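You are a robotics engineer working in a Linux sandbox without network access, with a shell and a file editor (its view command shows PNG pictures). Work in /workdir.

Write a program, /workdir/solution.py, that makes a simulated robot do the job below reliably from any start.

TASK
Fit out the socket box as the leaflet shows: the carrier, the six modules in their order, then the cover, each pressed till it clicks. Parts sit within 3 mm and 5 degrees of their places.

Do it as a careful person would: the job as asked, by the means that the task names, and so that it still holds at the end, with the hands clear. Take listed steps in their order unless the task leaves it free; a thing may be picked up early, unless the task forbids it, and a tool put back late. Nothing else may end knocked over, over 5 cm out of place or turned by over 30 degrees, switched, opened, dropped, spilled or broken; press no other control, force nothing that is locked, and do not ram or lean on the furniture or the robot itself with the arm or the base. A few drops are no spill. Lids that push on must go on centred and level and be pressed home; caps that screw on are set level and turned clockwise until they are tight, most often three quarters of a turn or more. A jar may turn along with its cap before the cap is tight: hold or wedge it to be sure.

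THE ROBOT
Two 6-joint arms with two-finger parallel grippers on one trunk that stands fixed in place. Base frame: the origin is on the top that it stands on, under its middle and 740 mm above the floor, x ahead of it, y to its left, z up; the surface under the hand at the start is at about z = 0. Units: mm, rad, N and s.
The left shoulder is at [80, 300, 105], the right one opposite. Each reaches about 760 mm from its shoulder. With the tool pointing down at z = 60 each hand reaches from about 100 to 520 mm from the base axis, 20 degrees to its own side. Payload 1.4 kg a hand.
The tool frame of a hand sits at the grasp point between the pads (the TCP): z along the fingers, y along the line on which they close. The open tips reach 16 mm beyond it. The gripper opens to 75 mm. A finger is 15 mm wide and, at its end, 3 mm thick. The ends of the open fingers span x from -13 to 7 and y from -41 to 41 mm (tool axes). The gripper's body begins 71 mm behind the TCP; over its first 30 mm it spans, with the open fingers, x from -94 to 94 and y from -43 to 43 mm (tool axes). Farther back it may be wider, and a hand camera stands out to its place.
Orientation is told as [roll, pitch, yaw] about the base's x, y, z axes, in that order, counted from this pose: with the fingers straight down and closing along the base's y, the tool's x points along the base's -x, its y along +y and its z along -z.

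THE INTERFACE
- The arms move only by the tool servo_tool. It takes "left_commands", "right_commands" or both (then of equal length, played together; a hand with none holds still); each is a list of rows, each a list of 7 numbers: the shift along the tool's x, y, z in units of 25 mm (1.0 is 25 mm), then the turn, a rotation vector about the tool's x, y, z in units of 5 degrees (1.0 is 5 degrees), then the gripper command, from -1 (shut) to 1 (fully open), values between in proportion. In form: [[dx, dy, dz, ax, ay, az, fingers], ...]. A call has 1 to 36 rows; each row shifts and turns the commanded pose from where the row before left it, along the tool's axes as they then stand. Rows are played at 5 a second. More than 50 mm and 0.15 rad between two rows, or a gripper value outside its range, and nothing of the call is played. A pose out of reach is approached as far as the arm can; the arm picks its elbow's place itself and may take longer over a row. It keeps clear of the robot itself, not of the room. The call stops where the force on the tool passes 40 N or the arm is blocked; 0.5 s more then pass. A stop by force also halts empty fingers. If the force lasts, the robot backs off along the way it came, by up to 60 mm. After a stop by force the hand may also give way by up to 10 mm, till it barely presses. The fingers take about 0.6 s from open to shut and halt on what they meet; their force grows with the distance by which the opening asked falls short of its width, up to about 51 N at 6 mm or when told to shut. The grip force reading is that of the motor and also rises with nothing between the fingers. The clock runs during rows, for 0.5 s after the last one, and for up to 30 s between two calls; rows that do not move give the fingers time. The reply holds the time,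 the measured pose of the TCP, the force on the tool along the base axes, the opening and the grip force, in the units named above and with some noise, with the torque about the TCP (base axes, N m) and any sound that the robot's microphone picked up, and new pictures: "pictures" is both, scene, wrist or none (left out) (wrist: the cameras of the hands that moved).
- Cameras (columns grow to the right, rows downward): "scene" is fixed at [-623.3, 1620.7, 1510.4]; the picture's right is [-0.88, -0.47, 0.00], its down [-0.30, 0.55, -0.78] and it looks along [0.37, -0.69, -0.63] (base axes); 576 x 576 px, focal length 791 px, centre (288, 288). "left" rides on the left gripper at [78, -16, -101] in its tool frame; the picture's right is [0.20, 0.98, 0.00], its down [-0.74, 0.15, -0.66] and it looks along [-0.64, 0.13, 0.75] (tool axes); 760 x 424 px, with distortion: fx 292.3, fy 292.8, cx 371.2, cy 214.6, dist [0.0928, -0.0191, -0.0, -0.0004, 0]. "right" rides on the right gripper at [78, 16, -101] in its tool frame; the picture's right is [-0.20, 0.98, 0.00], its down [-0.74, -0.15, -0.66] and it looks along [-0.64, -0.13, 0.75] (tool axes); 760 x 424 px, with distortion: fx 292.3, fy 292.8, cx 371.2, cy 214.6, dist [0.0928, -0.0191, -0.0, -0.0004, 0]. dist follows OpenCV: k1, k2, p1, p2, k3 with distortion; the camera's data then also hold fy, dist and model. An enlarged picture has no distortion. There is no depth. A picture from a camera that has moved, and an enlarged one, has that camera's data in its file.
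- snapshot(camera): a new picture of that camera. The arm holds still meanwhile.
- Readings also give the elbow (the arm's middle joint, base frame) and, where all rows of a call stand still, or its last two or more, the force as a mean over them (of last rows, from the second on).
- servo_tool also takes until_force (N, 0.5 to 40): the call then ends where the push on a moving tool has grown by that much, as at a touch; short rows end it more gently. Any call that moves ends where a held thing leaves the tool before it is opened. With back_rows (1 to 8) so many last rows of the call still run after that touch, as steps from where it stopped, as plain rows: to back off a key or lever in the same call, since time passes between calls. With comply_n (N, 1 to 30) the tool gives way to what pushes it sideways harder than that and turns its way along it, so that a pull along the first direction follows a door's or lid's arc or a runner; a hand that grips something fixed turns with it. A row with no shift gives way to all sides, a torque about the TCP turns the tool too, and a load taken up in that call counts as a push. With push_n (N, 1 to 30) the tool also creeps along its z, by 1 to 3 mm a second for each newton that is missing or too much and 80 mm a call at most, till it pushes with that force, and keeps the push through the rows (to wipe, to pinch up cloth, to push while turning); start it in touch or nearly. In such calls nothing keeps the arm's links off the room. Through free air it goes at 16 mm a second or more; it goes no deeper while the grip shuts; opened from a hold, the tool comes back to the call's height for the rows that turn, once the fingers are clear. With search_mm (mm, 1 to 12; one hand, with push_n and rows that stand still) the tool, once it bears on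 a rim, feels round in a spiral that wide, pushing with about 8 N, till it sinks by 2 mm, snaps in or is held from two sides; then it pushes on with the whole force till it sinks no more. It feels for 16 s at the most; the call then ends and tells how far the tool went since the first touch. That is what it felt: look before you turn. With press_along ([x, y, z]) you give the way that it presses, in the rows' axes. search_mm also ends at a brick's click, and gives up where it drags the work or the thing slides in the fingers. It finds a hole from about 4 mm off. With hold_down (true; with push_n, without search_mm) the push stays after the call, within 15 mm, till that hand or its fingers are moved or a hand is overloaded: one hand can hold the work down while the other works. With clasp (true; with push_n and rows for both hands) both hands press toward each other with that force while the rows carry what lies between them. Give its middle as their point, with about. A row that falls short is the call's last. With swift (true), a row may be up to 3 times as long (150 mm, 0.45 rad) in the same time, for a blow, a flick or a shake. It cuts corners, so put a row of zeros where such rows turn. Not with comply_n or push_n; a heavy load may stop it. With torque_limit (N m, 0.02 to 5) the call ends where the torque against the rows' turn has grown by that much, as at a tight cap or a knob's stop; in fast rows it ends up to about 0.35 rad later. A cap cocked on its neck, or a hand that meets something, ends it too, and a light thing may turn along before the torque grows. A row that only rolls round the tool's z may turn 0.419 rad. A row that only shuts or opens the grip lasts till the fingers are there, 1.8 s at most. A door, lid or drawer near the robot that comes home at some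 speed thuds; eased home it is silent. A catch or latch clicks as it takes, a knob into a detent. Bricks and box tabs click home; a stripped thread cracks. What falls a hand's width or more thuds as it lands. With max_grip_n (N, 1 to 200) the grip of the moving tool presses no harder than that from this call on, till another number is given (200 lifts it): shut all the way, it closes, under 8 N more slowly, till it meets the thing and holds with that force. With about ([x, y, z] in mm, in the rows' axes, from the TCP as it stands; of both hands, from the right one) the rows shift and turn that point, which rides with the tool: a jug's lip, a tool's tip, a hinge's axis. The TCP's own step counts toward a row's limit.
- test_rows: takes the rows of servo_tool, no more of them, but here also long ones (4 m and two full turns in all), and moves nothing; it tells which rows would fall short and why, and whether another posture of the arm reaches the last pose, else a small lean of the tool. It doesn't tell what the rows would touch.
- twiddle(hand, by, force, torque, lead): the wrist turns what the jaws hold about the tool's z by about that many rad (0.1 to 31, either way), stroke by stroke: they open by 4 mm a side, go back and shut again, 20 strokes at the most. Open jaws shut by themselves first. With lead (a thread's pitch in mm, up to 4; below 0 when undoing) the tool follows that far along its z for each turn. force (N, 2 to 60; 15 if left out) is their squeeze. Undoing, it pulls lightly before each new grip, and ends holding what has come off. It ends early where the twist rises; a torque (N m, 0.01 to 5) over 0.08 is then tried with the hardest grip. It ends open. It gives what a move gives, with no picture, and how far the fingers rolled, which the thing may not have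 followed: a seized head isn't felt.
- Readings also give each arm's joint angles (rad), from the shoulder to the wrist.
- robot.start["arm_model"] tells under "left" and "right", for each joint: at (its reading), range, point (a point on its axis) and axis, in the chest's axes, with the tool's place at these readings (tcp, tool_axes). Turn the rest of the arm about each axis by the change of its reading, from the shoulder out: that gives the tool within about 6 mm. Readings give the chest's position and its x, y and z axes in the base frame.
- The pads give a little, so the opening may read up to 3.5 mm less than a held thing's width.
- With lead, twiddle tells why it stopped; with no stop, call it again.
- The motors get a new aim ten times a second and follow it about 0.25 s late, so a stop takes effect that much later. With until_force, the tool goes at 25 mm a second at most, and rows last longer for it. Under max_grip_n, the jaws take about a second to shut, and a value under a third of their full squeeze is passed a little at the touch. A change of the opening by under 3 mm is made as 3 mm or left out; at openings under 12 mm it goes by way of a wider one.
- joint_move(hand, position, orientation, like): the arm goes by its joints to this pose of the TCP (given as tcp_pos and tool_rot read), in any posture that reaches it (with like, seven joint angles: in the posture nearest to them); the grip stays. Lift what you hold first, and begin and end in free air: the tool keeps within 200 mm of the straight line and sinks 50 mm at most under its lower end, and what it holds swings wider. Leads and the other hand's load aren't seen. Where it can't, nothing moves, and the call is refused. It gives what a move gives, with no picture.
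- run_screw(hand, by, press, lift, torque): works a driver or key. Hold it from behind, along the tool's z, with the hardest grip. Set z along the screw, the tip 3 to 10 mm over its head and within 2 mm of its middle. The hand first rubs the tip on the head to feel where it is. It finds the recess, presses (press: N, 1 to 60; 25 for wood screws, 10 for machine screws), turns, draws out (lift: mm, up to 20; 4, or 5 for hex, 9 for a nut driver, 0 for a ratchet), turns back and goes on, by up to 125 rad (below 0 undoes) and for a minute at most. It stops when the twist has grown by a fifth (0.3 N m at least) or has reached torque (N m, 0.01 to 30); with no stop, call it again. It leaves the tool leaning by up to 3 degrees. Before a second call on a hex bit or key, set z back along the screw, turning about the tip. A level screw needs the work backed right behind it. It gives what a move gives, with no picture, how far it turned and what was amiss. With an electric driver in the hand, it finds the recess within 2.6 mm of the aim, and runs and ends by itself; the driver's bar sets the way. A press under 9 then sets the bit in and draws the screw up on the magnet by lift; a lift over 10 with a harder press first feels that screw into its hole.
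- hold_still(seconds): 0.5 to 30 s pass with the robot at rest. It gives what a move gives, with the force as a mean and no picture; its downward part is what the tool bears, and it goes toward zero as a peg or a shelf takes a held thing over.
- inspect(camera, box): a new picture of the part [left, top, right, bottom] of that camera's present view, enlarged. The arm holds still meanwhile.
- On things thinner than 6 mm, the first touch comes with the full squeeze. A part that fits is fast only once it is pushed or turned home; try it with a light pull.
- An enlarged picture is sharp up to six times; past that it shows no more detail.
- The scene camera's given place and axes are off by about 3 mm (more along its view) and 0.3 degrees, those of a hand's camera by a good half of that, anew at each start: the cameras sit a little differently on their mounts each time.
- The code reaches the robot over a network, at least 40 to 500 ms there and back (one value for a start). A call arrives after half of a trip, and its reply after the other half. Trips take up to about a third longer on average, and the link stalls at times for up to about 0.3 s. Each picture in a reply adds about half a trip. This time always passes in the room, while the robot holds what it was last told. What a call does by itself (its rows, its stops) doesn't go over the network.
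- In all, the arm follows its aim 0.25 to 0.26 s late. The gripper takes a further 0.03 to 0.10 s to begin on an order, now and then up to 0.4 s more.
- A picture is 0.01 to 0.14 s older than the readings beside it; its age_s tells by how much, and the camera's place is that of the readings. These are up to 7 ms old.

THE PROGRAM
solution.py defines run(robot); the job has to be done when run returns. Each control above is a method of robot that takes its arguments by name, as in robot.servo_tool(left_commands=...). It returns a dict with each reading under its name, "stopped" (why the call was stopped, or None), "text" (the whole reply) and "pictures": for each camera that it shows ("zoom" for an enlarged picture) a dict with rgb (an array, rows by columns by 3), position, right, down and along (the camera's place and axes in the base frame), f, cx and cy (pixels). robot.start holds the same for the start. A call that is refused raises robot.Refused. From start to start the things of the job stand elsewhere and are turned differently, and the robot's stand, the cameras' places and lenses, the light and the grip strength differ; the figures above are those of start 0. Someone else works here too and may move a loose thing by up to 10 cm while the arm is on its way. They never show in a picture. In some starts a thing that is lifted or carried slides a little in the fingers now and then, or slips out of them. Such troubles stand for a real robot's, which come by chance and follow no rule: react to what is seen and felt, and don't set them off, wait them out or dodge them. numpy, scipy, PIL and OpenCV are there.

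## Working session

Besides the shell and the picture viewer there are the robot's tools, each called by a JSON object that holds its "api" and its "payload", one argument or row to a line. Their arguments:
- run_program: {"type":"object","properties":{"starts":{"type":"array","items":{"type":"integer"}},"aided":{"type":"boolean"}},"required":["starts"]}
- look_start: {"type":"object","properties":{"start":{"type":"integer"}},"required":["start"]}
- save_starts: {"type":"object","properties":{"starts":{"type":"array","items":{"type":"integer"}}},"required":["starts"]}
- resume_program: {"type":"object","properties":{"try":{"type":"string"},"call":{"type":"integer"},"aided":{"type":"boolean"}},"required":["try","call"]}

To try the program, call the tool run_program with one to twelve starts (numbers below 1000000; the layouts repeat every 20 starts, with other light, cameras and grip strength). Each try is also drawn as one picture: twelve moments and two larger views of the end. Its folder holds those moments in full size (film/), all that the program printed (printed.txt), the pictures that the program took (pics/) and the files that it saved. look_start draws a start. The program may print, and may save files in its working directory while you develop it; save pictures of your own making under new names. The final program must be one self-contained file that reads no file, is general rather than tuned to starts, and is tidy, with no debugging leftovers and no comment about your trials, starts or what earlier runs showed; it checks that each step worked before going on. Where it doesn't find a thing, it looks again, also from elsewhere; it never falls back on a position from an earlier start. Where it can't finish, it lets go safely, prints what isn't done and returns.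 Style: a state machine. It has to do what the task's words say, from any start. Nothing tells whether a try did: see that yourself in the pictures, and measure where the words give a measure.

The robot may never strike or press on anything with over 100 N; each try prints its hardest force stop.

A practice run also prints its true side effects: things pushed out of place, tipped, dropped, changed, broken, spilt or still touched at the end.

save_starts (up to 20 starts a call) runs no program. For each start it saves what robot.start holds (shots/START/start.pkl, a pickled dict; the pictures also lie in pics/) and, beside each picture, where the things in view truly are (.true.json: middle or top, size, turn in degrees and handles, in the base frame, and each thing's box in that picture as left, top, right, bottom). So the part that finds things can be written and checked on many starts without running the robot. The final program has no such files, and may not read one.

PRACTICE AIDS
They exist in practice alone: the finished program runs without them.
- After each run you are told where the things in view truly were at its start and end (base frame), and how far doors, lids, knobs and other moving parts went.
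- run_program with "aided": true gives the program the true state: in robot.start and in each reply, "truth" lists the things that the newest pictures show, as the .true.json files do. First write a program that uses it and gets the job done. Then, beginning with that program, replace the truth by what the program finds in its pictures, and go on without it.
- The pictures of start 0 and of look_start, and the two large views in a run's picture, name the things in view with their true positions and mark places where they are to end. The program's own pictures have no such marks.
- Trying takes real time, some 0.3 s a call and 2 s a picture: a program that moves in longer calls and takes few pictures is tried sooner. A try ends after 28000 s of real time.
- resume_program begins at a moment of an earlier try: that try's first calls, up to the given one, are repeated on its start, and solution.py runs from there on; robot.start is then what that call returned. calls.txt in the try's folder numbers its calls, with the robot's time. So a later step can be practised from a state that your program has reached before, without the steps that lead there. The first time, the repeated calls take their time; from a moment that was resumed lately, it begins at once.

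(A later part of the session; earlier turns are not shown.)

```bash
cd /workdir && sed -n 600,1130p solution.py
```

```text
ARM_SPREADS = np.r_[0.015, 0.015, 0.015, 0.05, 0.05, 0.05, [0.005] * 3, [1.5] * 3, [0.003] * 3, [20] * 3, 0.01, 0.01, 0.001]

# Balls (x, z, radius) that fill a finger, and balls (x, y, z, radius) round the rest of the hand.
FINGER_BALLS = np.array([(5.5, 14.5, 1.5), (-3.5, 14.5, 1.5), (4, 4, 3), (-6, 4, 3), (-14, 4, 3),
                         (3, -8, 5), (-12, -8, 5), (-25, -8, 5), (0, -24, 10), (-18, -24, 10),
                         (-35, -24, 10), (-2, -45, 14), (-28, -45, 14), (-54, -45, 14), (-84, -60, 13)])
HAND_BALLS = np.array([(-82, 30, -74, 17), (-82, -30, -74, 17), (0, 30, -72, 17), (0, -30, -72, 17),
                       (-80, 0, -92, 21), (-44, 0, -95, 36), (-44, 0, -130, 36), (-44, 0, -166, 48),
                       (20, 10, -115, 14), (50, 13, -115, 14), (84, 17, -108, 21)], float)

# Blocks for the camera's post and the arms' feet: as they show, and as the robot keeps clear of them.
POST = [(shift(z=55), np.array([50.0, 36, 55])), (shift(z=23), np.array([36.0, 50, 23])),
        (pose(turns(1, -17 * DEG), (-90, 0, 370)), np.array([30.0, 30, 300]))]
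STANDS = POST + [(shift(60, side * 300, 5), np.array([40.0, 104, 10])) for side in (1, -1)]
TRUNK = POST + [(shift(60, side * 300, 28), np.array([42.0, 106, 28])) for side in (1, -1)]


def finger_hulls(width):
    """The corners of the two fingers, in tool axes."""
    outline = [(7, 16, 3), (-5, 16, 3), (8, -12, 8), (-34, -12, 8), (9, -45, 21), (9, -76, 21), (-94, -58, 21)]
    return [np.array([(x, side * (width / 2 + depth), z) for x, z, thick in outline for depth in (0, thick)])
            for side in (1, -1)]


def body_hull():
    return (-42, 0, -86) + CORNERS * (52, 44, 15)


def to_segment(points, a, b):
    """Distances of points (n, k, 3) from the segments a to b (n, 3)."""
    way, offsets = (b - a)[:, None], points - a[:, None]
    share = np.clip((offsets * way).sum(-1) / (way * way).sum(-1), 0, 1)
    return length(offsets - share[..., None] * way)


class Obstacles:
    """Blocks, each a pose and its half sizes, and a floor below which all is solid."""

    def __init__(self, blocks, floor):
        self.blocks, self.floor = blocks, floor

    def gaps(self, points):
        """How far each point of each set lies from the floor or a block near it."""
        points = points.astype(np.float32)
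        gaps, low, high = points[..., 2] - self.floor, points.min(1) - 90, points.max(1) + 90
        for placed, half in self.blocks:
            reach = np.abs(placed[:3, :3]) @ half
            near = ((placed[:3, 3] + reach > low) & (placed[:3, 3] - reach < high)).all(1)
            out = np.abs(carry(inverse(placed).astype(np.float32), points[near])) - np.float32(half)
            x, y, z = out[..., 0], out[..., 1], out[..., 2]
            outside = np.sqrt(np.maximum(x, 0) ** 2 + np.maximum(y, 0) ** 2 + np.maximum(z, 0) ** 2)
            gaps[near] = np.minimum(gaps[near], outside + np.minimum(np.maximum(np.maximum(x, y), z), 0))
        return gaps


class Chain:
    """One arm's kinematics. The joints as read differ from the true ones by the calibration.

    Daring is how much of its usual margin to the robot's own body the arm may give up.
    """

    def __init__(self, side):
        self.side = side
        self.sign = 1 if side == 'left' else -1
        self.base = np.array([60.0, 300.0 * self.sign, 0.0])
        self.calibration = np.zeros(len(ARM_SPREADS))
        self.barred, self.daring = np.zeros((0, 6)), 0.0

    def frames(self, q):
        """The shoulder, elbow, wrist pitch and wrist points, the last link's axes and the tool."""
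        heading = turns(2, q[..., 0])
        upper, fore, last = (heading @ turns(1, q[..., 1:k].sum(-1)) for k in (2, 3, 4))
        shoulder = self.base + heading @ SHOULDER
        elbow = shoulder + upper @ UPPER_ARM
        pitch = elbow + fore @ FOREARM
        wrist = pitch + last @ WRIST
        tool = pose(last @ turns(2, q[..., 4]) @ turns(0, q[..., 5]), wrist) @ FLANGE
        return shoulder, elbow, pitch, wrist, last, tool

    def forward(self, q):
        return self.frames(q)[-1]

    def backward(self, tool, stretched=False):
        """The joints for a tool pose; where it is out of reach, not a number or else those of the stretched arm."""
        flange = tool @ inverse(FLANGE)
        wrist = flange[..., :3, 3] - self.base
        heading = np.arctan2(wrist[..., 1], wrist[..., 0])
        M = turns(2, -heading) @ flange[..., :3, :3]
        pitch = np.arctan2(-M[..., 2, 0], M[..., 0, 0])
        pitch = np.where(pitch < -np.pi / 2, pitch + 2 * np.pi, pitch)
        out = length(wrist[..., :2]) - SHOULDER[0] - WRIST[0] * np.cos(pitch)
        up = wrist[..., 2] - SHOULDER[2] + WRIST[0] * np.sin(pitch)
        a, b, c = UPPER_ARM[2], length(FOREARM), np.hypot(out, up)
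        cosine = (a * a + c * c - b * b) / (2 * a * c)
        upper = np.arctan2(out, up) - np.arccos(np.where(np.abs(cosine) < 1, cosine, 1 if stretched else np.nan))
        fore = np.arctan2(out - a * np.sin(upper), up - a * np.cos(upper)) - np.arctan2(FOREARM[0], FOREARM[2])
        fore = np.where(fore < -np.pi, fore + 2 * np.pi, fore)
        return np.stack([heading, upper, fore - upper, pitch - fore, np.arcsin(np.clip(M[..., 1, 0], -1, 1)),
                         np.arctan2(-M[..., 1, 2], M[..., 1, 1])], -1)

    def offsets(self, q, calibration):
        """True less read joint angles: a fixed part, and a sag that grows with the overhang."""
        shoulder, elbow, pitch, _, _, tool = self.frames(q)
        ahead = turns(2, q[..., 0])[..., 0]
        hand = carry(tool, np.array([-40.0, 0, -110]))
        levers = [((mass - joint) * ahead).sum(-1) / 250
                  for mass, joint in (((hand + pitch + elbow) / 3, shoulder), ((hand + pitch) / 2, elbow), (hand, pitch))]
        zero = np.zeros(q.shape[:-1])
        return calibration[:6] + np.stack([zero, *(c * v for c, v in zip(calibration[6:9], levers)), zero, zero], -1)

    def tool_at(self, q, calibration=None):
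        """Where the tool truly is when the joints read q."""
        calibration = self.calibration if calibration is None else calibration
        footing = nudged(np.eye(4), calibration[15:], self.base)
        return footing @ self.forward(q + self.offsets(q, calibration))

    def joints_for(self, tool):
        """What the joints read when the tool truly is at that pose."""
        footing = nudged(np.eye(4), self.calibration[15:], self.base)
        q = self.backward(inverse(footing) @ tool)
        return q - self.offsets(q - self.offsets(q, self.calibration), self.calibration)

    @staticmethod
    def slack(q):
        """The least angle left to a joint's limit."""
        return np.nan_to_num(np.minimum(q - JOINT_LOW, JOINT_HIGH - q).min(-1), nan=-1)

    def hand_balls(self, width, load=None):
        x, z, radius = FINGER_BALLS.T
        balls = [np.c_[x, side * (width / 2 + np.minimum(radius, 12)), z, radius] for side in (1, -1)]
        balls.append(HAND_BALLS * (1, -self.sign, 1, 1))
        return np.vstack(balls if load is None else balls + [load])

    def clearance(self, q, obstacles, width, load=None, wary=0.0):
        """The least gap of the arm, the hand and its load to the room and the robot itself.

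        The warier, the less a gap counts that lies far from the fingertips. Postures near
        those that the robot has barred count as blocked.
        """
        shoulder, elbow, pitch, wrist, last, tool = self.frames(q + self.offsets(q, self.calibration))
        footing, hand = nudged(np.eye(4), self.calibration[15:], self.base), self.hand_balls(width, load)
        links = np.stack([wrist + 40 * last[..., 2], wrist + 75 * last[..., 2], pitch, 0.67 * pitch + 0.33 * elbow,
                          0.33 * pitch + 0.67 * elbow, elbow, (elbow + shoulder) / 2], 1)
        points = carry(footing, np.concatenate([carry(tool, hand[:, :3]), links], 1))
        elbow, pitch, radii = carry(footing, elbow), carry(footing, pitch), np.r_[hand[:, 3], 46, 44, 48, 40, 40, 55, 50]
        own = Obstacles(TRUNK, -1000).gaps(points)
        bulky = np.nonzero((hand[:, 3] > 12) | (np.arange(len(hand)) >= 2 * len(FINGER_BALLS)))[0]
        camera = [2 * len(FINGER_BALLS) + len(HAND_BALLS) - 1]
        whole, foot = np.arange(len(hand)), np.broadcast_to(self.base, shoulder.shape)
        for balls, a, b, radius in ((bulky, shoulder, elbow, 40), (bulky, foot, shoulder, 53), (whole, foot, shoulder, 47),
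                                    (camera, elbow, pitch, 24)):
            own[:, balls] = np.minimum(own[:, balls], to_segment(points[:, balls], a, b) - radius)
        gaps = np.minimum(obstacles.gaps(points), own + self.daring) - radii
        remote = np.r_[np.minimum(np.hypot(hand[:, 0], hand[:, 2] - TIP) / 150, 1), np.ones(7)]
        unlike = np.abs(q[:, None] - self.barred).max(2).min(1, initial=9)
        return np.minimum((gaps / (1 + wary * remote)).min(1), 150 * unlike - 9)

    def jacobian(self, q, point):
        """How a point of the tool shifts, and how the tool turns, with each joint (base axes)."""
        tools = self.tool_at(np.vstack([q, q + 1e-4 * np.eye(6)]))
        spins = turn_of(tools[1:, :3, :3] @ tools[0, :3, :3].T)
        return np.c_[carry(tools[1:], point) - carry(tools[0], point), spins].T / 1e-4

    def between(self, a, b, stride):
        """Joint angles from a to b, so spaced that no part of the hand moves farther than the stride."""
        sweep = carry(self.forward(np.linspace(a, b, 5)), np.array([(0, 0, 30), (100, 0, -100), (-100, 0, -70)]))
        steps = length(np.diff(sweep, axis=0)).max() * 4 / stride
        return np.linspace(a, b, int(steps) + 2)

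    def route(self, start, goal, obstacles, width, load, rng):
        """Joint angles to pass on a clear way from start to goal, or None."""
        ends = self.clearance(np.array([start, goal]), obstacles, width, load)
        tips = self.forward(np.array([start, goal]))[:, :3, 3]

        def shortfall(a, b, wanted):
            path = self.between(a, b, 14)
            away = length(self.forward(path)[:, None, :3, 3] - tips)
            needed = np.minimum(wanted, (ends - 2 + 0.12 * away).min(1))
            return (needed - self.clearance(path, obstacles, width, load)).max()

        def raised(q, amount):
            lift = rng.uniform(0, 1, 3) * amount
            via = q + (0, -lift[0], lift[0] * rng.uniform(-0.5, 1.2) - 0.6 * lift[1], 0.6 * lift[1], 0, 0)
            return np.clip(via + rng.normal(size=6) * 0.25 * lift[2], JOINT_LOW + 0.08, JOINT_HIGH - 0.08)

        def withdrawn(q):
            """Joint angles with the hand raised and drawn toward the arm's foot."""
            tool = self.forward(q)
            way = rng.uniform(20, 120) * EZ + rng.uniform(0, 90) * unit((self.base - tool[:3, 3]) * (1, 1, 0))
            return np.clip(np.nan_to_num(self.backward(pose(position=way) @ tool) - q) + q, JOINT_LOW + 0.08, JOINT_HIGH - 0.08)

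        for wanted, tries in ((25, 40), (15, 60), (7, 150), (4, 300)):
            if shortfall(start, goal, wanted) <= 0:
                return [goal]
            heads, tails = [start], [goal]
            for k in range(tries):
                amount, share = 0.25 + 1.0 * k / tries, rng.uniform(0, 0.6)
                head, tail = ((withdrawn(start), withdrawn(goal)) if k % 2 else
                              (raised(start + share * (goal - start), amount), raised(goal + share * (start - goal), amount)))
                if shortfall(start, head, wanted) <= 0:
                    heads.append(head)
                    for via in tails[:1] + tails[:0:-1][:4]:
                        if shortfall(head, via, wanted) <= 0:
                            return [head, via, goal]
                if shortfall(tail, goal, wanted) <= 0:
                    tails.append(tail)
                    for via in heads[:1] + heads[:0:-1][:4]:
                        if shortfall(via, tail, wanted) <= 0:
                            return [via, tail, goal]
        return None


# ---------------------------------------------------------------- finding things

def prior_along(frame, placed, sigmas):
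    """A fit's prior, given as spreads along and about the axes of a frame."""
    axes = np.kron(np.eye(2), frame[:3, :3].T @ placed[:3, :3])
    return axes.T @ np.diag(np.asarray(sigmas, float) ** -2) @ axes


def about_middle(shape, middle, rotations):
    return [pose(rotation, middle - rotation @ shape.centre) for rotation in rotations]


def seek(view, shape, guesses, radius, sigmas, keep=3, frame=np.eye(4)):
    """Fits of the shape within the radius of the guesses, the best first."""
    grain = 1.0 if shape.radius < 60 else 1.3 if shape.radius < 200 else 2.5
    reaches = [3 * grain, 2 * grain, 1.2 * grain, 0.7 * grain, 0.4 * grain]
    fits = [Fit(view, shape, start, prior_along(frame, start, sigmas), reaches)
            for start in slide(view, shape, guesses, radius, grain, keep)]
    return sorted(fits, key=lambda fit: -fit.score)


def seek_near(view, shape, placed, radius, swing, sigmas):
    """Seeks a shape whose turn about the upright is known to within the swing."""
    step = 2.5 / shape.radius
    angles = np.arange(-int(swing / step), int(swing / step) + 1) * step
    guesses = about_middle(shape, carry(placed, shape.centre), turns(2, angles) @ placed[:3, :3])
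    return seek(view, shape, guesses, radius, sigmas, 3 if swing else 1)[0]


def seek_widely(view, shape, placed, radius, swing, rng):
    """Seeks a large shape whose tilt and depth are unsure too: from guesses strewn round the pose and round the best fit."""
    sigmas, spreads = (30, 30, 15, 0.06, 0.06, 0.1), (7, 7, 7, 2 * DEG, 2 * DEG, 3 * DEG)
    best = seek_near(view, shape, placed, radius, swing, sigmas)
    for k in range(4):
        if best.edges < 0.72:
            guesses = [nudged(placed if k % 2 else best.pose, step, shape.centre) for step in rng.normal(size=(30, 6)) * spreads]
            starts = [best.pose] + slide(view, shape, guesses, radius, 1.3, 2)
            best = best_of([best] + [Fit(view, shape, start, sigmas, (12, 9, 7, 5, 4, 3, 2, 1.5, 1, 0.5)) for start in starts])
    return best


def track(view, shape, placed, radius, swing, sigmas, frame=np.eye(4)):
    """Fits a shape that is likely still where it was, or else has been pushed a little."""
    def fit_from(start):
        return Fit(view, shape, start, prior_along(frame, start, sigmas), (3, 2, 1.3, 0.8, 0.5))

    steady = fit_from(placed)
    if not radius:
        return steady
    found = seek_near(view, shape, placed, radius, swing, (radius, radius, 5, 0.05, 0.05, 0.1)).pose
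    spin = turn_of(found[:3, :3] @ placed[:3, :3].T)[2]
    eye, old, new = view.camera[:3, 3], carry(placed, shape.centre), carry(found, shape.centre)
    level = eye + (new - eye) * (old - eye)[2] / min((new - eye)[2], -1)
    pushed = fit_from(about_middle(shape, level, [turns(2, spin) @ placed[:3, :3]])[0])
    return pushed if pushed.edges > steady.edges + 0.05 else steady


def seek_module(view, part, middle, radius, leaning=True):
    """Seeks a module that may lie in any way."""
    guesses = about_middle(part.shape, middle, part.attitudes(leaning))
    return seek(view, part.shape, guesses, radius, (25, 25, 10, 0.25, 0.25, 0.3), 10 if leaning else 6)


def in_fingers(view, part, tool, grasp):
    """Fits of a held part: one as it was last seen to sit, and the best one if it may have slid."""
    placed, sigmas = tool @ inverse(grasp), (4, 2, 3, 0.03, 0.15, 0.03)
    steady = Fit(view, part.shape, placed, np.repeat([0.01, 0.0002], 3), (0.8, 0.5))
    fit = Fit(view, part.shape, placed, prior_along(tool, placed, sigmas), (3, 2, 1.3, 0.8, 0.5))
    for step, count in ((2 if part.frame else 6, 3), (3 if part.frame else 8, 11)):
        swings = sorted(np.arange(-count, count + 1) * step * DEG, key=abs)
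        guesses = [nudged(tool, np.r_[0, 0, 0, swing * EY], PAD) @ inverse(grasp) for swing in swings]
        slid = seek(view, part.shape, guesses, 3 * count, sigmas, 3, tool)[0]
        fit = slid if slid.merit > fit.merit + 0.04 else fit
        if max(fit.merit, steady.merit) > 0.5:
            break
    return steady, fit


def fused(fits):
    """The pose on which several fits of one thing agree best."""
    first, centre, weights = fits[0].pose, fits[0].shape.centre, [fit.weight() for fit in fits]
    pull = sum(weight @ step_between(first, fit.pose, centre) for weight, fit in zip(weights, fits))
    return nudged(first, np.linalg.solve(sum(weights), pull), centre)


def pins_across(views, part, placed):
    """Whether, by these and the earlier looks, a socket's pin holes lie along its y, where they should lie along its x."""
    darkness = np.zeros(2)
    for view, (k, axis) in product(views if part.socket else (), enumerate((EX, EY))):
        eye = carry(inverse(placed), view.camera[:3, 3])
        for hole in (BOWL_FLOOR * EZ + side * 9.5 * axis for side in (1, -1)):
            mouth = hole + (eye - hole) * (CAP_TOP - BOWL_FLOOR) / (eye[2] - BOWL_FLOOR)
            ring = turns(2, np.arange(8) * np.pi / 4) @ EX
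            pixels = view.pixels(carry(placed, np.vstack([hole + ring, hole + 4.5 * ring])))
            if eye[2] > 60 and length(mouth[:2]) < 18 and view.shows(pixels).all():
                light = np.log(sample(view.image, pixels).max(1) + 10)
                darkness[k] += np.median(light[8:]) - np.median(light[:8])
    evidence = min(part.pin_evidence, 1.5) + darkness[0] - darkness[1]
    part.pin_evidence = -evidence if evidence < -0.3 else evidence
    return evidence < -0.3


def best_views(views, shape, placed, count):
    """The views that show the most of a shape, and from nearest."""
    middle = carry(placed, shape.centre)
    merits = [view.share_shown(shape, placed) ** 2 * unit(view.camera[:3, 3] - middle)[2] / (view.grain(middle) + 0.3)
              for view in views]
    return [views[k] for k in np.argsort(merits)[::-1][:count] if merits[k] > 0.02]


class TopMap:
    """Edges and paints of several views, laid together on the level plane at one height."""

    CELL, CORNER, CELLS = 2.5, np.array([-90.0, -760.0]), (308, 620)

    def __init__(self, views, height, earlier=None):
        """With earlier views, only the paints that have appeared since then are kept."""
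        self.views, self.height = views, height
        xs, ys = (self.CORNER[k] + self.CELL * np.arange(self.CELLS[k]) for k in (0, 1))
        self.points = points = np.dstack([*np.meshgrid(xs, ys), np.full(self.CELLS[::-1], height)]).astype(np.float32)
        self.in_reach = (np.hypot(points[..., 0] - 60, np.abs(points[..., 1]) - 300) < 540) & (points[..., 0] > (-90 if earlier else 105))
        total = np.zeros(self.CELLS[::-1] + (2 + len(PAINTS),), np.float32)
        weights = np.full(self.CELLS[::-1], 0.004, np.float32)
        for view in views:
            local = carry(inverse(view.camera).astype(np.float32), points)
            pixels, steep = view.project(local), (view.camera[2, 3] - height) / length(local)
            seen = view.shows(pixels) & (local[..., 2] > 20) & (steep > 0.33)
            if seen.any():
                left, top, wide, high = cv2.boundingRect(seen.astype(np.uint8))
                window = np.s_[top:top + high, left:left + wide]
                fine = cv2.GaussianBlur(view.image, (0, 0), 0.3 * self.CELL / view.grain(points[seen].mean(0)))
                image = sample(fine, pixels[window])
                weight = (seen * (steep / (np.abs(local[..., 2]) / view.focal[0] + 0.3)) ** 3)[window]
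                layers = np.dstack([edge_field(image, (~seen[window]).astype(np.uint8)), paint_shares(image, view.wood)])
                total[window] += layers * weight[..., None]
                weights[window] += weight
        self.layers = total / weights[..., None]
        if earlier:
            before = cv2.dilate(TopMap(earlier, height).layers, np.ones((3, 3), np.uint8))
            self.layers[..., 2:] = np.maximum(self.layers - before, 0)[..., 2:]

    def peaks(self, score, count, apart):
        """Indices and places of the highest peaks."""
        score, out = score.copy(), []
        for _ in range(count):
            row, column = np.unravel_index(score.argmax(), score.shape)
            out.append(((row, column), self.CORNER + self.CELL * np.array([column, row])))
            cv2.circle(score, (int(column), int(row)), int(apart / self.CELL), -9, -1)
        return out

    def blobs(self, paint, count):
        """The middles of the strongest blobs of a paint."""
        layer = np.ascontiguousarray(self.layers[..., 2 + PAINTS.index(paint)])
        score = (cv2.GaussianBlur(layer, (0, 0), 3.5) - cv2.GaussianBlur(layer, (0, 0), 12)) * self.in_reach
        return [np.r_[place, self.height] for index, place in self.peaks(score, count, 30) if score[index] > 0.02]

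    def within(self, point, radius):
        return length(self.points[..., :2] - point[:2]) < radius

    def places(self, shape, level, yaws, count, zone=1):
        """Likely poses of a level shape whose edges at that level lie in this map's plane."""
        chosen = (np.abs(shape.points[:, 2] - level) < 6) & (np.abs(shape.tangents[:, 2]) < 0.95)
        spots = shape.spot_points[np.abs(shape.spot_points[:, 2] - level) < 6]
        channels = [0, 1] + ([2 + shape.spot_paints[0]] if len(spots) else [])
        half = int(shape.radius / self.CELL) + 2
        layers = cv2.GaussianBlur(np.ascontiguousarray(self.layers[..., channels]), (0, 0), 1.0)
        layers = np.pad(layers, ((half, half), (half, half), (0, 0)))
        scores = []
        for rotation in turns(2, yaws):
            template = np.zeros((2 * half + 1, 2 * half + 1, len(channels)), np.float32)
            column, row, _ = (shape.points[chosen] @ rotation.T / self.CELL + half).round().astype(int).T
            np.add.at(template[..., :2], (row, column), doubled(shape.tangents[chosen] @ rotation.T) / len(row))
            if len(spots):
                column, row, _ = (spots @ rotation.T / self.CELL + half).round().astype(int).T
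                template[row, column, 2] = 0.3 / len(row)
            scores.append(cv2.matchTemplate(layers, template, cv2.TM_CCORR))
        best = np.argmax(scores, axis=0)
        return [flat_pose(*place, self.height - level, yaws[best[index]])
                for index, place in self.peaks(np.max(scores, axis=0) * zone, count, 20)]


def best_of(fits):
    return max((fit for fit in fits if fit is not None), key=lambda fit: fit.score, default=None)


def find_level(views, top_map, shape, level, yaws, sigmas, count=3):
    """The best fit of a flat-lying shape anywhere in the map."""
    return best_of(seek_near(view, shape, placed, 12, 2.5 * DEG, sigmas)
                   for placed in top_map.places(shape, level, yaws, count) for view in best_views(views, shape, placed, 2))


def find_box(view, shape):
    """The best fit of the box in one view, either way round."""
    return best_of(seek_near(view, shape, placed @ flat_pose(0, 0, 0, end), 25, 4 * DEG, (30, 30, 12, 0.05, 0.05, 0.1))
                   for placed in TopMap([view], RIM).places(shape, RIM, np.arange(0, 180, 3) * DEG, 2) for end in (0, np.pi))


def right_way_round(views, shape, placed):
    """The box's pose or that with its ends swapped: the orange gland and the label tell which."""
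    ends, votes = [placed, placed @ HALF_TURN], 0
    for view in best_views(views, shape, placed, 6):
        near = seek_near(view, shape, placed, 60, 6 * DEG, (30, 30, 15, 0.06, 0.06, 0.1)).pose
        fits = [Fit(view, shape, near @ inverse(placed) @ end, (2, 2, 2, 0.02, 0.02, 0.02), (1.5, 1)) for end in ends]
        if best_of(fits).edges > 0.45:
            votes += fits[0].paint - fits[1].paint + 5 * (fits[0].edges - fits[1].edges)
    return ends[int(votes < 0)]


def find_leaflet(views, shape):
    """The leaflet's pose: its foot gives the line it stands on, its panels where along that line."""
    top_map = TopMap(views, 2)
    foot = find_level(views, top_map, shape, 2, np.arange(-140, -40, 2) * DEG, (20, 20, 5, 0.02, 0.02, 0.05))
    if foot is None or foot.edges < 0.4:
        return None
    found = flat_pose(*foot.pose[:2, 3], 0, yaw_of(foot.pose))
    fits = []
    for panels in range(-2, 3):
        placed = found @ shift(100.3 * panels)
        own = [seek_near(view, shape, placed, 25, 0, (20, 20, 5, 0.02, 0.02, 0.03))
               for view in best_views(views, shape, found, 5)]
        fits.append((sum(fit.seen * (fit.edges - 0.3) for fit in own), placed))
    return max(fits, key=lambda entry: entry[0])[1]


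def sightings(top_map, part):
    """Where the map's views may show a loose part: pairs of a merit and a pose."""
    shape, views = part.shape, top_map.views
    if part.frame:
        for placed in top_map.places(shape, 2 * shape.half[2], np.arange(0, 180, 3) * DEG, 3, top_map.in_reach):
            fit = best_of(seek_near(view, shape, placed, 12, 2.5 * DEG, (20, 20, 7, 0.08, 0.06, 0.1))
                          for view in best_views(views, shape, placed, 2))
            yield [(fit.score, fit.pose)] if fit else []
        return
    for middle in top_map.blobs(part.paint, 4) + (top_map.blobs('dark', 4) if part.paint == 'white' else []):
        chosen, found = best_views(views, shape, pose(position=middle - shape.centre), 3), []
        for fit in seek_module(chosen[0], part, middle, 28, False)[:2] if chosen else []:
            others = [seek_near(view, shape, fit.pose, 20, 0, (20, 20, 7, 0.05, 0.05, 0.05)).score for view in chosen[1:]]
            found.append(((fit.score + max(others, default=0.3)) / 2, fit.pose))
        yield found


def candidates(top_maps, part, taken):
    """Poses at which a loose part may lie, the likeliest first, away from the places taken."""
    found, taken = [], list(taken)

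    def fresh(least):
        for merit, placed in sorted(found, key=lambda entry: -entry[0]):
            middle = carry(placed, part.shape.centre)
            if merit > least and all(length(middle - place) > 22 for place in taken):
                taken.append(middle)
                yield placed

    for top_map in top_maps:
        for group in sightings(top_map, part):
            found += group
            yield from fresh(0.62)
        yield from fresh(0.5)
    yield from fresh(0.15)


def recognise(views, part, guess):
    """A loose part's pose in enlarged views of its place, and how well it fits them (0 to 1)."""
    shape, best = part.shape, (0, guess)
    for view in views:
        if part.frame:
            starts = [seek_near(view, shape, guess @ shift(along), 20, 4 * DEG, (20, 20, 10, 0.2, 0.1, 0.1))
                      for along in (0, -36, 36, -72, 72)]
        else:
            starts = seek_module(view, part, carry(guess, shape.centre), 25)[:4]
        for start in starts:
            fits = [seek_near(other, shape, start.pose, 8, 0, (6, 6, 6, 0.1, 0.1, 0.1)) for other in views]
            placed = fused(fits)
            merit = np.mean([Fit(other, shape, placed, (1.5, 1.5, 1.5, 0.01, 0.01, 0.01), (2, 1.3, 0.8, 0.6)).score for other in views])
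            if merit > best[0]:
                best = merit, placed
    (merit, placed), part.pin_evidence = best, 0
    return merit, placed @ QUARTER_TURN if pins_across(views, part, placed) else placed


class Calibration:
    """Works out the box's pose and the arms' errors from all sightings of the box."""

    def __init__(self, arms, box):
        self.arms, self.sightings = arms, []
        self.place = np.r_[box[:2, 3], 0, yaw_of(box)]

    @property
    def box(self):
        return flat_pose(*self.place)

    def add(self, fit):
        view, whiten = fit.view, np.linalg.cholesky(fit.weight()).T
        self.sightings.append((view.arm, view.joints, view.camera, inverse(view.camera) @ fit.pose, fit.shape.centre, whiten))

    def misses(self, values):
        """The sightings' misses, and how far the start poses lie from where they were read."""
        box, out = flat_pose(*values[:4]), []
        for arm, calibration in zip([*self.arms, None], [*np.split(values[4:], 2), None]):
            own = [sighting[1:] for sighting in self.sightings if sighting[0] is arm]
            if own:
                joints, cameras, seen, centres, whiten = (np.array(column) for column in zip(*own))
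                if arm:
                    cameras = nudged(arm.tool_at(joints, calibration), calibration[9:15]) @ arm.given_mount
                out.append((whiten @ step_between(cameras @ seen, box, centres[0])[..., None])[..., 0])
            if arm:
                out.append(step_between(arm.forward(arm.home), arm.tool_at(arm.home, calibration)) * np.repeat([0.4, 0], 3))
        return np.vstack(out)

    def solve(self):
        values = np.concatenate([self.place] + [arm.calibration for arm in self.arms])
        weights = np.r_[0, 0, 0.1, 0, ARM_SPREADS ** -2, ARM_SPREADS ** -2]
        for tolerance in (30, 10, 5, 4):
            misses = self.misses(values)
            trust = np.repeat(1 / (1 + (length(misses) / tolerance) ** 2), 6)
            jacobian = np.array([(self.misses(values + step) - misses).ravel() for step in np.eye(len(values)) * 1e-5]).T / 1e-5
            values = values - np.linalg.solve(jacobian.T @ (jacobian * trust[:, None]) + np.diag(weights + 1e-6),
                                              jacobian.T @ (trust * misses.ravel()) + weights * values)
        self.place = values[:4]
        for arm, calibration in zip(self.arms, np.split(values[4:], 2)):
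```

```bash
cd /workdir && sed -n 1130,1640p solution.py
```

```text
        for arm, calibration in zip(self.arms, np.split(values[4:], 2)):
            arm.calibration = calibration


# ---------------------------------------------------------------- driving an arm

class Interrupted(Exception):
    """A step did not go as planned; the message says how."""


class Arm(Chain):
    """Moves one arm by its joints, making up for their friction, and takes its pictures."""

    FRICTION = np.array([0.006, 0.014, 0.016, 0.013, 0.012, 0.010])
    STIFFNESS = np.array([80.0, 80, 80, 40, 10, 10])

    def __init__(self, robot, side):
        super().__init__(side)
        self.robot = robot
        self.lens = View.of(robot.start['pictures'][side])
        self.given_mount = flat_pose(0, 0, 0, -self.sign * 11.72 * DEG) @ CAMERA
        self.bias = (self.lens.camera @ inverse(self.given_mount))[:3, 3] - robot.start[side + '_tcp_pos']
        self.read(robot.start)
        self.home = self.aim = self.q
        self.in_step = False
        self.lens.block([carry(self.forward(self.q), hull) for hull in (*finger_hulls(0), body_hull())], 3)
        self.tint = self.lens.wood
        self.opening = FULL_OPEN
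        self.lag = np.array([self.FRICTION, -self.FRICTION]) + (0, 0, -0.003, 0, 0, 0)
        self.held = self.held_width = self.grasp = None
        self.clicked = False

    def call(self, control, **arguments):
        """Calls a control of the robot, and listens for the click of a part."""
        reply = getattr(self.robot, control)(**arguments)
        self.clicked = self.clicked or any(sound in reply['text'] for sound in ('snap', 'click'))
        return reply

    def read(self, reply):
        """Takes in the readings; the bias makes them agree with the places given for the camera."""
        rotation = Rotation.from_euler('xyz', reply[self.side + '_tool_rot']).as_matrix() @ DOWN
        self.q = self.backward(pose(rotation, reply[self.side + '_tcp_pos'] + self.bias), True)
        self.width = reply[self.side + '_gripper_width']
        self.reply = reply

    @property
    def tool(self):
        return self.tool_at(self.q)

    @property
    def mount(self):
        return nudged(np.eye(4), self.calibration[9:15]) @ self.given_mount

    @property
    def load(self):
        """Balls round what the hand holds, in tool axes."""
        if self.held is None:
            return None
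        balls = self.held.balls()
        return np.c_[carry(inverse(self.grasp), balls[:, :3]), balls[:, 3]]

    def outlook(self, heading, reach, height, lean):
        """Joint angles for a hand that leans outward; the heading counts toward the other arm."""
        return self.joints_for(flat_pose(*self.base, -self.sign * heading) @ pose(turns(1, -lean) @ DOWN, (reach, 0, height)))

    @property
    def parked(self):
        return self.outlook(-65 * DEG, 190, 190, 14 * DEG)

    # ------------------------------------------------------------ motion

    def get_in_step(self):
        """Tells the arm afresh where to be, so that the commanded pose is known. Needs free air."""
        aim = np.clip(self.q + self.lag.mean(0), JOINT_LOW + 0.02, JOINT_HIGH - 0.02)
        goal = self.forward(aim)
        try:
            self.read(self.call('joint_move', hand=self.side, like=list(self.reply[self.side + '_joint angles']),
                                position=(goal[:3, 3] - self.bias).tolist(),
                                orientation=Rotation.from_matrix(goal[:3, :3] @ DOWN).as_euler('xyz').tolist()))
        except self.robot.Refused:
            return
        self.aim, self.in_step = aim, not self.reply['stopped']

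    def strides(self, path):
        """How long the steps of a path are, with turns counted like the shifts that a row allows."""
        steps = step_between(self.forward(path[:-1]), self.forward(path[1:]))
        return np.maximum.reduce([length(steps[:, :3]), length(steps[:, 3:]) * 330, np.abs(np.diff(path, axis=0)).max(1) * 250])

    def play(self, aims):
        """Commands these joint angles, one a row; rows that lead close by the robot itself are tested first."""
        aims = np.vstack([self.aim, np.clip(aims, JOINT_LOW - 0.02, JOINT_HIGH + 0.02)])
        pieces = [1 if stride < 48 else int(stride / 25) + 1 for stride in self.strides(aims)]
        aims = np.vstack([np.linspace(a, b, n + 1)[1:] for a, b, n in zip(aims, aims[1:], pieces)])
        for batch in np.split(aims, range(36, len(aims), 36)):
            poses = self.forward(np.vstack([self.aim, batch]))
            rows = step_between(poses[:-1], poses[1:]) / np.repeat([25, 5 * DEG], 3)
            rows = {self.side + '_commands': np.c_[rows, np.full(len(rows), 2 * self.opening / FULL_OPEN - 1)].tolist()}
            try:
                if len(batch) > 3 and self.clearance(batch, Obstacles([], -1000), FULL_OPEN).min() < 30 + self.daring:
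                    self.heed_shortfall(self.call('test_rows', **rows), batch)
                self.read(self.call('servo_tool', **rows))
                if self.reply['stopped']:
                    raise Interrupted(self.reply['stopped'])
                self.heed_shortfall(self.reply, batch)
            except (Interrupted, self.robot.Refused) as reason:
                self.aim, self.in_step = self.q, False
                raise Interrupted(str(reason)) from None
            self.aim = batch[-1]

    def heed_shortfall(self, reply, aims):
        """Bars the posture that a reply says the arm can't take."""
        short = re.search(r'\(row (\d+):', reply['text'])
        if short:
            self.barred = np.vstack([self.barred, aims[int(short[1]) - 1]])
            raise Interrupted('the arm is in its own way')

    def lead(self, way):
        """How far the command must lie ahead of the joints to move them that way."""
        return self.lag.mean(0) + np.clip(way / (0.6 * self.FRICTION), -1, 1) * (self.lag[0] - self.lag[1]) / 2

    def follow(self, corners, stride):
        """Goes through these joint angles, easing in and out."""
        corners = [self.q, *corners]
        path = np.vstack([self.q] + [self.between(a, b, 6)[1:] for a, b in zip(corners, corners[1:])])
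        run = np.r_[0, np.cumsum(self.strides(path) + 1e-9)]
        count = int(run[-1] / stride) + 4
        speeds = np.minimum(np.minimum(np.arange(1, count + 1), np.arange(count, 0, -1)) / 3, 1)
        path = np.array([np.interp(np.cumsum(speeds) / speeds.sum() * run[-1], run, joint) for joint in path.T]).T
        aims = path + self.lead(np.diff(np.vstack([self.q, path]), axis=0) / speeds[:, None] * min(speeds.sum(), 6))
        self.play(np.vstack([aims, aims[-1]]))

    def go(self, corners):
        """Goes through these joint angles in free air, and learns from where the joints come to rest."""
        way = corners[-1] - [self.q, *corners][-2]
        self.follow(corners, 34)
        if np.abs(self.q - corners[-1]).max() > 0.04:
            self.play([self.aim] * 2)
        if np.abs(self.q - corners[-1]).max() > 0.08:
            self.aim, self.in_step = self.q, False
            raise Interrupted('the arm fell short')
        for joint in np.nonzero(np.abs(way) > 3 * self.FRICTION)[0]:
            side = int(way[joint] < 0)
            self.lag[side, joint] += 0.25 * (self.aim[joint] - self.q[joint] - self.lag[side, joint])

    def line(self, goal, stride=10.0):
        """Moves the tool straight to a pose, or as far toward it as it reaches."""
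        start = self.tool
        way = step_between(start, goal)
        count = int(length(way[:3]) / 8 + length(way[3:]) / 0.1) + 1
        corners = self.joints_for(np.array([nudged(start, way * k / count) for k in range(1, count + 1)]))
        corners = corners[np.cumprod(self.slack(corners) > min(self.slack(self.q), 0) - 0.015) > 0]
        if len(corners):
            self.follow(corners, stride)

    def settle(self, goal, point, reach, tolerance):
        """Edges the joints on till a point of the tool, and what lies within reach of it, is where it should be."""
        weights, least = np.array([1, 1, 0.5, 0.5 * reach, 0.5 * reach, reach]), np.inf
        self.in_step = False
        for _ in range(12):
            tool = self.tool
            miss = weights * np.r_[carry(goal, point) - carry(tool, point), turn_of(goal[:3, :3] @ tool[:3, :3].T)]
            least = min(least, length(miss))
            if length(miss) < tolerance or length(miss) > least + 5:
                return
            jacobian = weights[:, None] * self.jacobian(self.q, point)
            way = np.linalg.solve(jacobian.T @ jacobian + 15 ** 2 * np.eye(6), jacobian.T @ miss)
            way[np.abs(way) * length(jacobian.T) < 0.3 * tolerance] = 0
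            taut = self.q + self.lag.mean(0) + 0.55 * np.sign(way) * self.FRICTION
            start = np.where(way > 0, np.maximum(self.aim, taut), np.where(way < 0, np.minimum(self.aim, taut), self.aim))
            aim = start + np.sign(way) * np.clip(0.8 * np.abs(way), 0.0015, 0.02)
            aim = np.clip(aim, self.q + self.lag[1] - 0.025, self.q + self.lag[0] + 0.025)
            self.play([start, aim])

    def push(self, force, point, rest):
        """Bears down with about that force at a point of the tool, from these joint angles."""
        torques = self.jacobian(rest, point)[2] * -force / 1000
        aim = rest + self.lead(torques / self.STIFFNESS / 3) + torques / self.STIFFNESS
        self.play(np.linspace(self.aim, aim, 4)[1:])

    def relax(self):
        """Takes the strain off the joints."""
        self.play(np.linspace(self.aim, self.q + self.lag.mean(0), 4)[1:])

    def set_fingers(self, opening):
        if opening != self.opening:
            self.opening = float(np.clip(opening, 0, FULL_OPEN))
            self.play([self.aim] * 2)

    # ------------------------------------------------------------ pictures

    def view_of(self, picture):
        view = View.of(picture)
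        tool = view.camera @ inverse(self.given_mount)
        self.bias += 0.08 * np.clip((tool - self.forward(self.q))[:3, 3], -1, 1)
        self.q = self.backward(tool, True)
        view.arm, view.joints, view.camera = self, self.q, self.tool @ self.mount
        view.block([carry(self.tool, body_hull())], 2)
        view.behind_fingers = view.blocked.copy()
        view.block([carry(self.tool, hull) for hull in finger_hulls(self.width)], 2.5)
        view.balance(self.tint)
        return view

    def look(self):
        """A picture of all that the hand's camera sees."""
        return self.view_of(self.call('snapshot', camera=self.side)['pictures'][self.side])

    def look_at(self, points):
        """An enlarged picture that takes in these points as far as it can."""
        box = frame_round(self.lens.project(carry(inverse(self.tool @ self.mount), points)), self.lens.size)
        return self.view_of(self.call('inspect', camera=self.side, box=box)['pictures']['zoom'])


def frame_round(pixels, size):
    """A box of the picture's own proportions, inside it, round the pixels that it shows."""
    low, high = np.clip(pixels.min(0), 0, size), np.clip(pixels.max(0), 0, size)
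    half = size / 2 * np.clip(((high - low) / size).max(), 1 / 6, 1)
    middle = np.clip((low + high) / 2, half, size - half)
    return [int(v) for v in np.r_[middle - half, middle + half].round()]


# ---------------------------------------------------------------- what stands on the table

class Room:
    """Where the things are, as far as seen."""

    def __init__(self, arms):
        self.arms, self.parts = arms, parts_in_order()
        self.box_shape, self.leaflet_shape = box_shape(), leaflet_shape()
        self.box, self.box_height, self.box_lost = None, 0, False
        self.leaflet, self.boards = None, []

    @property
    def loose(self):
        """The parts that are known to lie about."""
        held = [arm.held for arm in self.arms]
        return [part for part in self.parts if part.pose is not None and not part.fitted and part not in held]

    @property
    def missing(self):
        return [part for part in self.parts if part.pose is None]

    @property
    def next_part(self):
        return next((part for part in self.parts if not part.fitted), None)

    def over_box(self, part, placed):
        return (np.abs(carry(inverse(self.box) @ placed, part.shape.centre)[:2]) < (110, 35)).all()

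    def assembly(self):
        """The shape of the box with what has been fitted to it."""
        shape = Shape()
        shape.add(self.box_shape, np.zeros(3))
        shape.spots = self.box_shape.spots
        for part in self.parts:
            if part.fitted:
                shape.add(part.shape, part.seat[:3, 3])
        return shape.finish(3)

    def box_blocks(self):
        blocks = [(shift(z=PLATE_TOP / 2), (140, 60, PLATE_TOP / 2)), (shift(z=RIM / 2), (105, 30, RIM / 2)),
                  (shift(-117, 0, 38), (13, 12, 12))]
        blocks += [part.block(part.seat) for part in self.parts if part.fitted]
        return [(self.box @ placed, np.array(half, float)) for placed, half in blocks]

    def standing_blocks(self, without=()):
        """All that rises above the table and the boards."""
        if self.leaflet is None:
            return STANDS + [(shift(300, 0, 0), np.array([400.0, 900, 85])), (shift(630, 0, 150), np.array([130.0, 500, 150]))]
        leaflet = [(self.leaflet @ SHEET @ shift(0, 150, -20), np.array([220.0, 163, 27])),
                   (self.leaflet @ shift(0, 40, 80), np.array([212.0, 65, 80]))]
        return STANDS + self.box_blocks() + leaflet + [part.block(part.pose) for part in self.loose if part not in without]

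    def obstacles(self, arm, without=(), floor=0, planning=False):
        """What that arm can run into, leaving out the parts named."""
        blocks = self.standing_blocks(without) + [(placed @ shift(*shape.centre), shape.half) for placed, shape in self.boards]
        other = self.arms[arm is self.arms[0]]
        shoulder, elbow, pitch, wrist, _, tool = other.frames(other.parked if planning else other.q)
        hand = carry(tool, other.hand_balls(FULL_OPEN)[:, :3])
        for points in (np.array([other.base, shoulder, elbow]), np.array([elbow, pitch, wrist]), hand):
            low, high = points.min(0) - 55, points.max(0) + 55
            blocks.append((shift(*(low + high) / 2), (high - low) / 2))
        return Obstacles(blocks, floor)

    def level(self, points):
        """The height of the flat top under each point; not a number near an edge or off the known table."""
        flats = [(placed, shape.half[:2], BOARD_TOP) for placed, shape in self.boards] + [(self.leaflet, (210, 96), np.nan)]
        known = [carry(placed, CORNERS * (*half, 0)) for placed, half, _ in flats]
        known += [carry(placed, CORNERS * half) for placed, half in STANDS + self.box_blocks()]
        sides = ConvexHull(np.vstack(known)[:, :2]).equations
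        height = np.where((points[..., :2] @ sides[:, :2].T + sides[:, 2]).max(-1) < -10, 0.0, np.nan)
        for placed, half, top in flats:
            beyond = (np.abs(carry(inverse(placed), points)[..., :2]) - half).max(-1)
            height = np.where(beyond < -12, top, np.where(beyond < 12, np.nan, height))
        return height

    def update_views(self, views):
        """Gives the hand cameras' views their poses by the newest calibration."""
        for view in views:
            if view.arm:
                view.camera = view.arm.tool_at(view.joints) @ view.arm.mount

    def masked(self, views, box):
        """The views with the stands, the leaflet and the known loose parts blocked, and the box if so told."""
        hulls = [carry(placed, CORNERS * half) for placed, half in STANDS + (self.box_blocks() if box else [])]
        hulls.append(carry(self.leaflet @ SHEET, (0, 152.5, 0) + CORNERS * (210, 152.5, 1)))
        out = [copy(view) for view in views]
        for view in out:
            view.blocked = view.blocked.copy()
            view.block(hulls, 3)
            view.block([hull for part in self.loose for hull in part.shape.hulls(part.pose)], 1)
        return out

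    def block_nearer(self, view, part):
        """Blocks what stands between the camera and a part."""
        eye, hulls = view.camera[:3, 3], []
        for other in self.loose:
            if other is not part and length(other.middle - eye) < length(part.middle - eye):
                hulls += other.shape.hulls(other.pose)
        view.block(hulls, 0.5)

    def find_boards(self, views):
        """Finds the boards on which the frames and the modules were laid out."""
        top_map, self.boards = TopMap(views, BOARD_TOP), []
        for shape, frames in ((board_shape(125, 110), True), (board_shape(110, 100), False)):
            middles = [part.middle for part in self.loose if part.frame == frames]
            zone, found = top_map.within(np.mean(middles or [self.box[:3, 3]], axis=0), 110), []
            for placed in top_map.places(shape, BOARD_TOP, np.arange(0, 180, 2) * DEG, 8, zone):
                fits = [seek_near(view, shape, placed, 10, 0, (10, 10, 2, 0.01, 0.01, 0.04))
                        for view in best_views(views, shape, placed, 4)]
                if fits:
                    placed = fused(fits)
                    merits = [Fit(fit.view, shape, placed, (2, 2, 1, 0.005, 0.005, 0.005), (2, 1)).edges for fit in fits]
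                    found.append((np.mean(merits), flat_pose(*placed[:2, 3], 0, yaw_of(placed))))
            if found:
                self.boards.append((max(found, key=lambda entry: entry[0])[1], shape))


# ---------------------------------------------------------------- choosing grasps and places

HOVER, FINGER_ROOM = 45.0, 11.0


def hover_over(tools, height=HOVER):
    """The tool poses raised, in the plane between the fingers."""
    closing = tools[..., :3, 1]
    return pose(position=height * unit(EZ - closing * closing[..., 2:])) @ tools


class Grasps:
    """The ways to hold a part: tool poses in its axes, widths, drawbacks, and which can seat it."""

    LEANS, OFF_CENTRE = range(-170, 181, 10), 65

    def __init__(self, part):
        rows, half = [], part.shape.half
        if part.frame:
            tips = 8.5 if part.paint == 'dark' else 7
            for yaw, lean, along in product((0, 180), range(-30, 31, 10), (0, -25, 25, -50, 50, -80, 80)):
                drawback = min((along / 25) ** 2, 6) + (lean / 20) ** 2
                rows.append((yaw, 0, lean, along, tips + self.overhang(lean), 2 * half[1], drawback, abs(along) < self.OFF_CENTRE))
        else:
            for yaw, lean in product((0, 180, 90, 270), self.LEANS):
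                width = 2 * half[1 if yaw % 180 == 0 else 0]
                if abs(lean) <= 30:
                    rows.append((yaw, 0, lean, 0, CAP_FOOT + 3 + self.overhang(lean), width, (lean / 25) ** 2, yaw % 180 == 0))
                elif abs(lean) <= 120:
                    rows.append((yaw, 0, lean, 2.5 * np.sign(lean), 32, width, 0.5, 0))
                else:
                    rows.append((yaw, 0, lean, 0, 10, width - 3, 1, 0))
            out = 8 if part.socket else 2.5
            for roll, lean in product((90, -90), self.LEANS):
                rows.append((0, roll, lean, out * np.sin(lean * DEG), half[2] + out * np.cos(lean * DEG), 2 * half[2], 2.5, 0))
        yaw, roll, lean, aside, height, self.widths, self.drawbacks, seats = np.array(rows, float).T
        sides = shift(z=half[2]) @ pose(turns(2, yaw * DEG) @ turns(0, roll * DEG)) @ shift(z=-half[2])
        self.poses = sides @ pose(turns(1, lean * DEG) @ DOWN, np.c_[aside, 0 * aside, height]) @ shift(*-PAD)
        self.seats = seats > 0

    @staticmethod
    def overhang(lean):
        """How far a fingertip reaches below the middle of its pad."""
        return 5 * np.cos(lean * DEG) + 6 * abs(np.sin(lean * DEG))


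class Plan:
    """What it costs to get a part to its seat, from each grasp and from each free place on the table."""

    ASKEW = 2.0

    def __init__(self, room, part):
        self.room, self.part, self.grasps = room, part, Grasps(part)
        self.setting_down = 5.0 + 3 * max(part.moves - 2, 0)
        self.failed = np.reshape(part.failed_grasps, (-1, 4, 4))
        self.seating = np.min([[self.seat_costs(arm, twin @ self.grasps.poses, self.grasps.widths) for arm in room.arms]
                               for twin in (np.eye(4), HALF_TURN)], axis=0)
        self.seating[:, ~self.grasps.seats] = np.inf
        self.onward, self.places, self.from_place = self.seating, None, None
        if part in room.loose and self.choices().min() > self.setting_down:
            self.add_places()

    def strain(self, arm, tools, widths, hover=HOVER, without=()):
        """How risky it is to come down to each of these tool poses; infinite where it can't be done."""
        costs = np.full(len(tools), np.inf)
        index = np.nonzero((tools[:, 2, 2] < -0.45) & (length(tools[:, :3, 3] - arm.base) < 700))[0]
        index = index[arm.slack(arm.backward(tools[index])) > -0.1]
        low, high = arm.joints_for(tools[index]), arm.joints_for(hover_over(tools[index], hover))
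        slack = np.minimum(arm.slack(low), arm.slack(high))
        obstacles = self.room.obstacles(arm, (self.part, *without), planning=True)
        for width in np.unique(widths[index]):
            own = (slack > 0.03) & (widths[index] == width)
            if own.any():
                gap = np.min([arm.clearance(q[own], obstacles, min(width + FINGER_ROOM, FULL_OPEN), wary=2.5)
                              for q in (low, (low + high) / 2, high)], axis=0)
                costs[index[own]] = np.where(gap > 0.7, (0.1 / slack[own]) ** 2 + (3 / np.maximum(gap, 0.7)) ** 2, np.inf)
        return costs + 1 + tools[:, 2, 2]

    def seat_costs(self, arm, grasps, widths):
        """The cost of seating the part with each grasp; one that hides a module's foot from the camera is dear."""
        hidden = np.maximum(grasps[:, 2, 0] - 0.09, 0) * (not self.part.frame)
        tools = shift(z=5) @ self.room.box @ self.part.seat @ grasps
        return self.strain(arm, tools, widths, self.part.entry - 5) + (hidden / 0.12) ** 2

    def hold_costs(self, places, without=()):
        """The cost of each grasp by each arm at each of these poses of the part."""
        tools, widths = (places[:, None] @ self.grasps.poses).reshape(-1, 4, 4), np.tile(self.grasps.widths, len(places))
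        return np.array([self.strain(arm, tools, widths, without=without).reshape(len(places), -1) for arm in self.room.arms])

    def picks(self, without=()):
        """The cost of taking the part from where it lies, by arm and grasp; one like those that failed is dear."""
        tools = self.part.pose @ self.grasps.poses
        likeness = np.exp(15 * (np.einsum('nij,kij->nk', tools[:, :3, :3], self.failed[:, :3, :3]) - 3)).sum(1)
        hidden = np.array([self.share_hidden(hover_over(tools, 18) @ arm.mount, without) for arm in self.room.arms])
        return self.hold_costs(self.part.pose[None], without)[:, 0] + self.grasps.drawbacks + 1.5 * likeness ** 2 + 12 * hidden ** 2

    def share_hidden(self, cameras, without):
        """How much of a module other things hide from each of these cameras."""
        if self.part.frame:
            return np.zeros(len(cameras))
        shape = self.part.shape
        corners = carry(self.part.pose, shape.centre + 0.7 * CORNERS * shape.half)
        sights = corners[:, None] + unit(cameras[:, None, :3, 3] - corners)[:, :, None] * np.arange(8, 90, 8)[:, None]
        gaps = Obstacles(self.room.standing_blocks((self.part, *without)), -1000).gaps(sights.reshape(len(cameras), -1, 3))
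        return (gaps.reshape(sights.shape[:3]) < 0).any(2).mean(1)

    def choices(self, without=()):
        return self.picks(without) + self.onward

    def with_nips(self):
        """A plan that takes a module near its edges, only to move it to where it can be held better."""
        plan, grasps, shape, rng = copy(self), copy(self.grasps), self.part.shape, np.random.default_rng(0)
        index = np.repeat(np.nonzero((self.part.pose @ grasps.poses)[:, 2, 2] < -0.4)[0], 60)
        steps = pose(turns(1, rng.uniform(-5, 5, len(index)) * DEG), rng.uniform(-18, 18, (len(index), 3)) * (1, 0, 1))
        pads = grasps.poses[index] @ shift(*PAD) @ steps
        depths = (shape.half - np.abs(pads[:, :3, 3] - shape.centre)).min(1)
        fine = depths > 3.5
        grasps.poses, grasps.widths = pads[fine] @ shift(*-PAD), grasps.widths[index[fine]]
        grasps.drawbacks = grasps.drawbacks[index[fine]] + 30 / depths[fine]
        plan.grasps, plan.onward = grasps, self.onward.min() + 2 * self.setting_down
        return plan

    def free_places(self):
        """Poses in which the part could rest on a flat top, clear of other things."""
        part, shape, places = self.part, self.part.shape, []
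        standing = Obstacles(TRUNK + self.room.standing_blocks((part,)), -1000)
        spots, chosen = np.array(list(product(range(140, 520, 10), range(-560, 680, 10), [20.0]))), []
        spots = spots[np.ptp(self.room.level(spots[:, None] + CORNERS * 18), axis=1) == 0]
        room = np.minimum(standing.gaps(spots[:, None])[:, 0], 80)
        while room.max() > 40:
            chosen.append(spots[room.argmax()] * (1, 1, 0))
            room[length(spots[:, :2] - chosen[-1][:2]) < 48] = 0
        spots = np.reshape(chosen, (-1, 3))
        lying = (abs(part.pose[2, 1]) > 0.6, part.pose[2, 2] < 0.6 or not part.socket)
        rests = [(np.eye(3), np.pi)] + [(turns(axis, 85 * DEG), 2 * np.pi) for axis in (0, 1) if lying[axis] and not part.frame]
        for rotation in np.vstack([turns(2, np.arange(12) * span / 12) @ rest for rest, span in rests]):
            corners = (shape.corners - shape.centre) @ rotation.T
            levels = self.room.level(spots[:, None] + corners * (1 if part.frame else 0.7))
            flat = np.ptp(levels, axis=1) == 0
            placed = pose(rotation, spots[flat] + (levels[flat, :1] - corners[:, 2].min()) * EZ - rotation @ shape.centre)
            places.append(placed[standing.gaps(carry(placed, part.balls()[:, :3])).min(1) > 28])
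        return np.vstack(places)

    def add_places(self):
        """Also weighs the ways that set the part down once or twice."""
        self.places = self.free_places()
        if not len(self.places):
            return
        holds = self.hold_costs(self.places)
        puts = holds
        if not self.part.frame:
            by_lean = holds.reshape(*holds.shape[:2], -1, len(Grasps.LEANS))
            askew = np.minimum(np.roll(by_lean, 1, -1), np.roll(by_lean, -1, -1)).reshape(holds.shape)
            puts = np.minimum(holds, askew + self.ASKEW)
        for _ in range(2):
            self.from_place = (holds + self.grasps.drawbacks + self.onward[:, None]).min((0, 2))
            self.onward = np.minimum(self.seating, (puts + self.from_place[:, None]).min(1) + self.setting_down)

    def best_place(self, arm):
        """Where to set down what that arm holds: the cost, and the part's pose when it is let go."""
        if self.places is None:
            self.add_places()
        tilts = (0,) if self.part.frame else (0, 5, -5, 10, -10)
        options = []
        for tilt, twin in product(tilts if len(self.places) else (), (np.eye(4), HALF_TURN)):
            turned = self.places @ twin
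            axis = arm.grasp[:3, 1]
            poses = shift(z=abs(tilt) * 0.15) @ turned @ nudged(np.eye(4), np.r_[0, 0, 0, axis * tilt * DEG], self.part.shape.centre)
            costs = self.strain(arm, poses @ arm.grasp, np.full(len(poses), arm.width)) + self.ASKEW * (tilt / 10) ** 2
            costs += np.minimum(self.from_place, 1000)
            options.append((costs.min() + self.setting_down, poses[costs.argmin()]))
        return min(options, key=lambda option: option[0], default=(np.inf, None))
```

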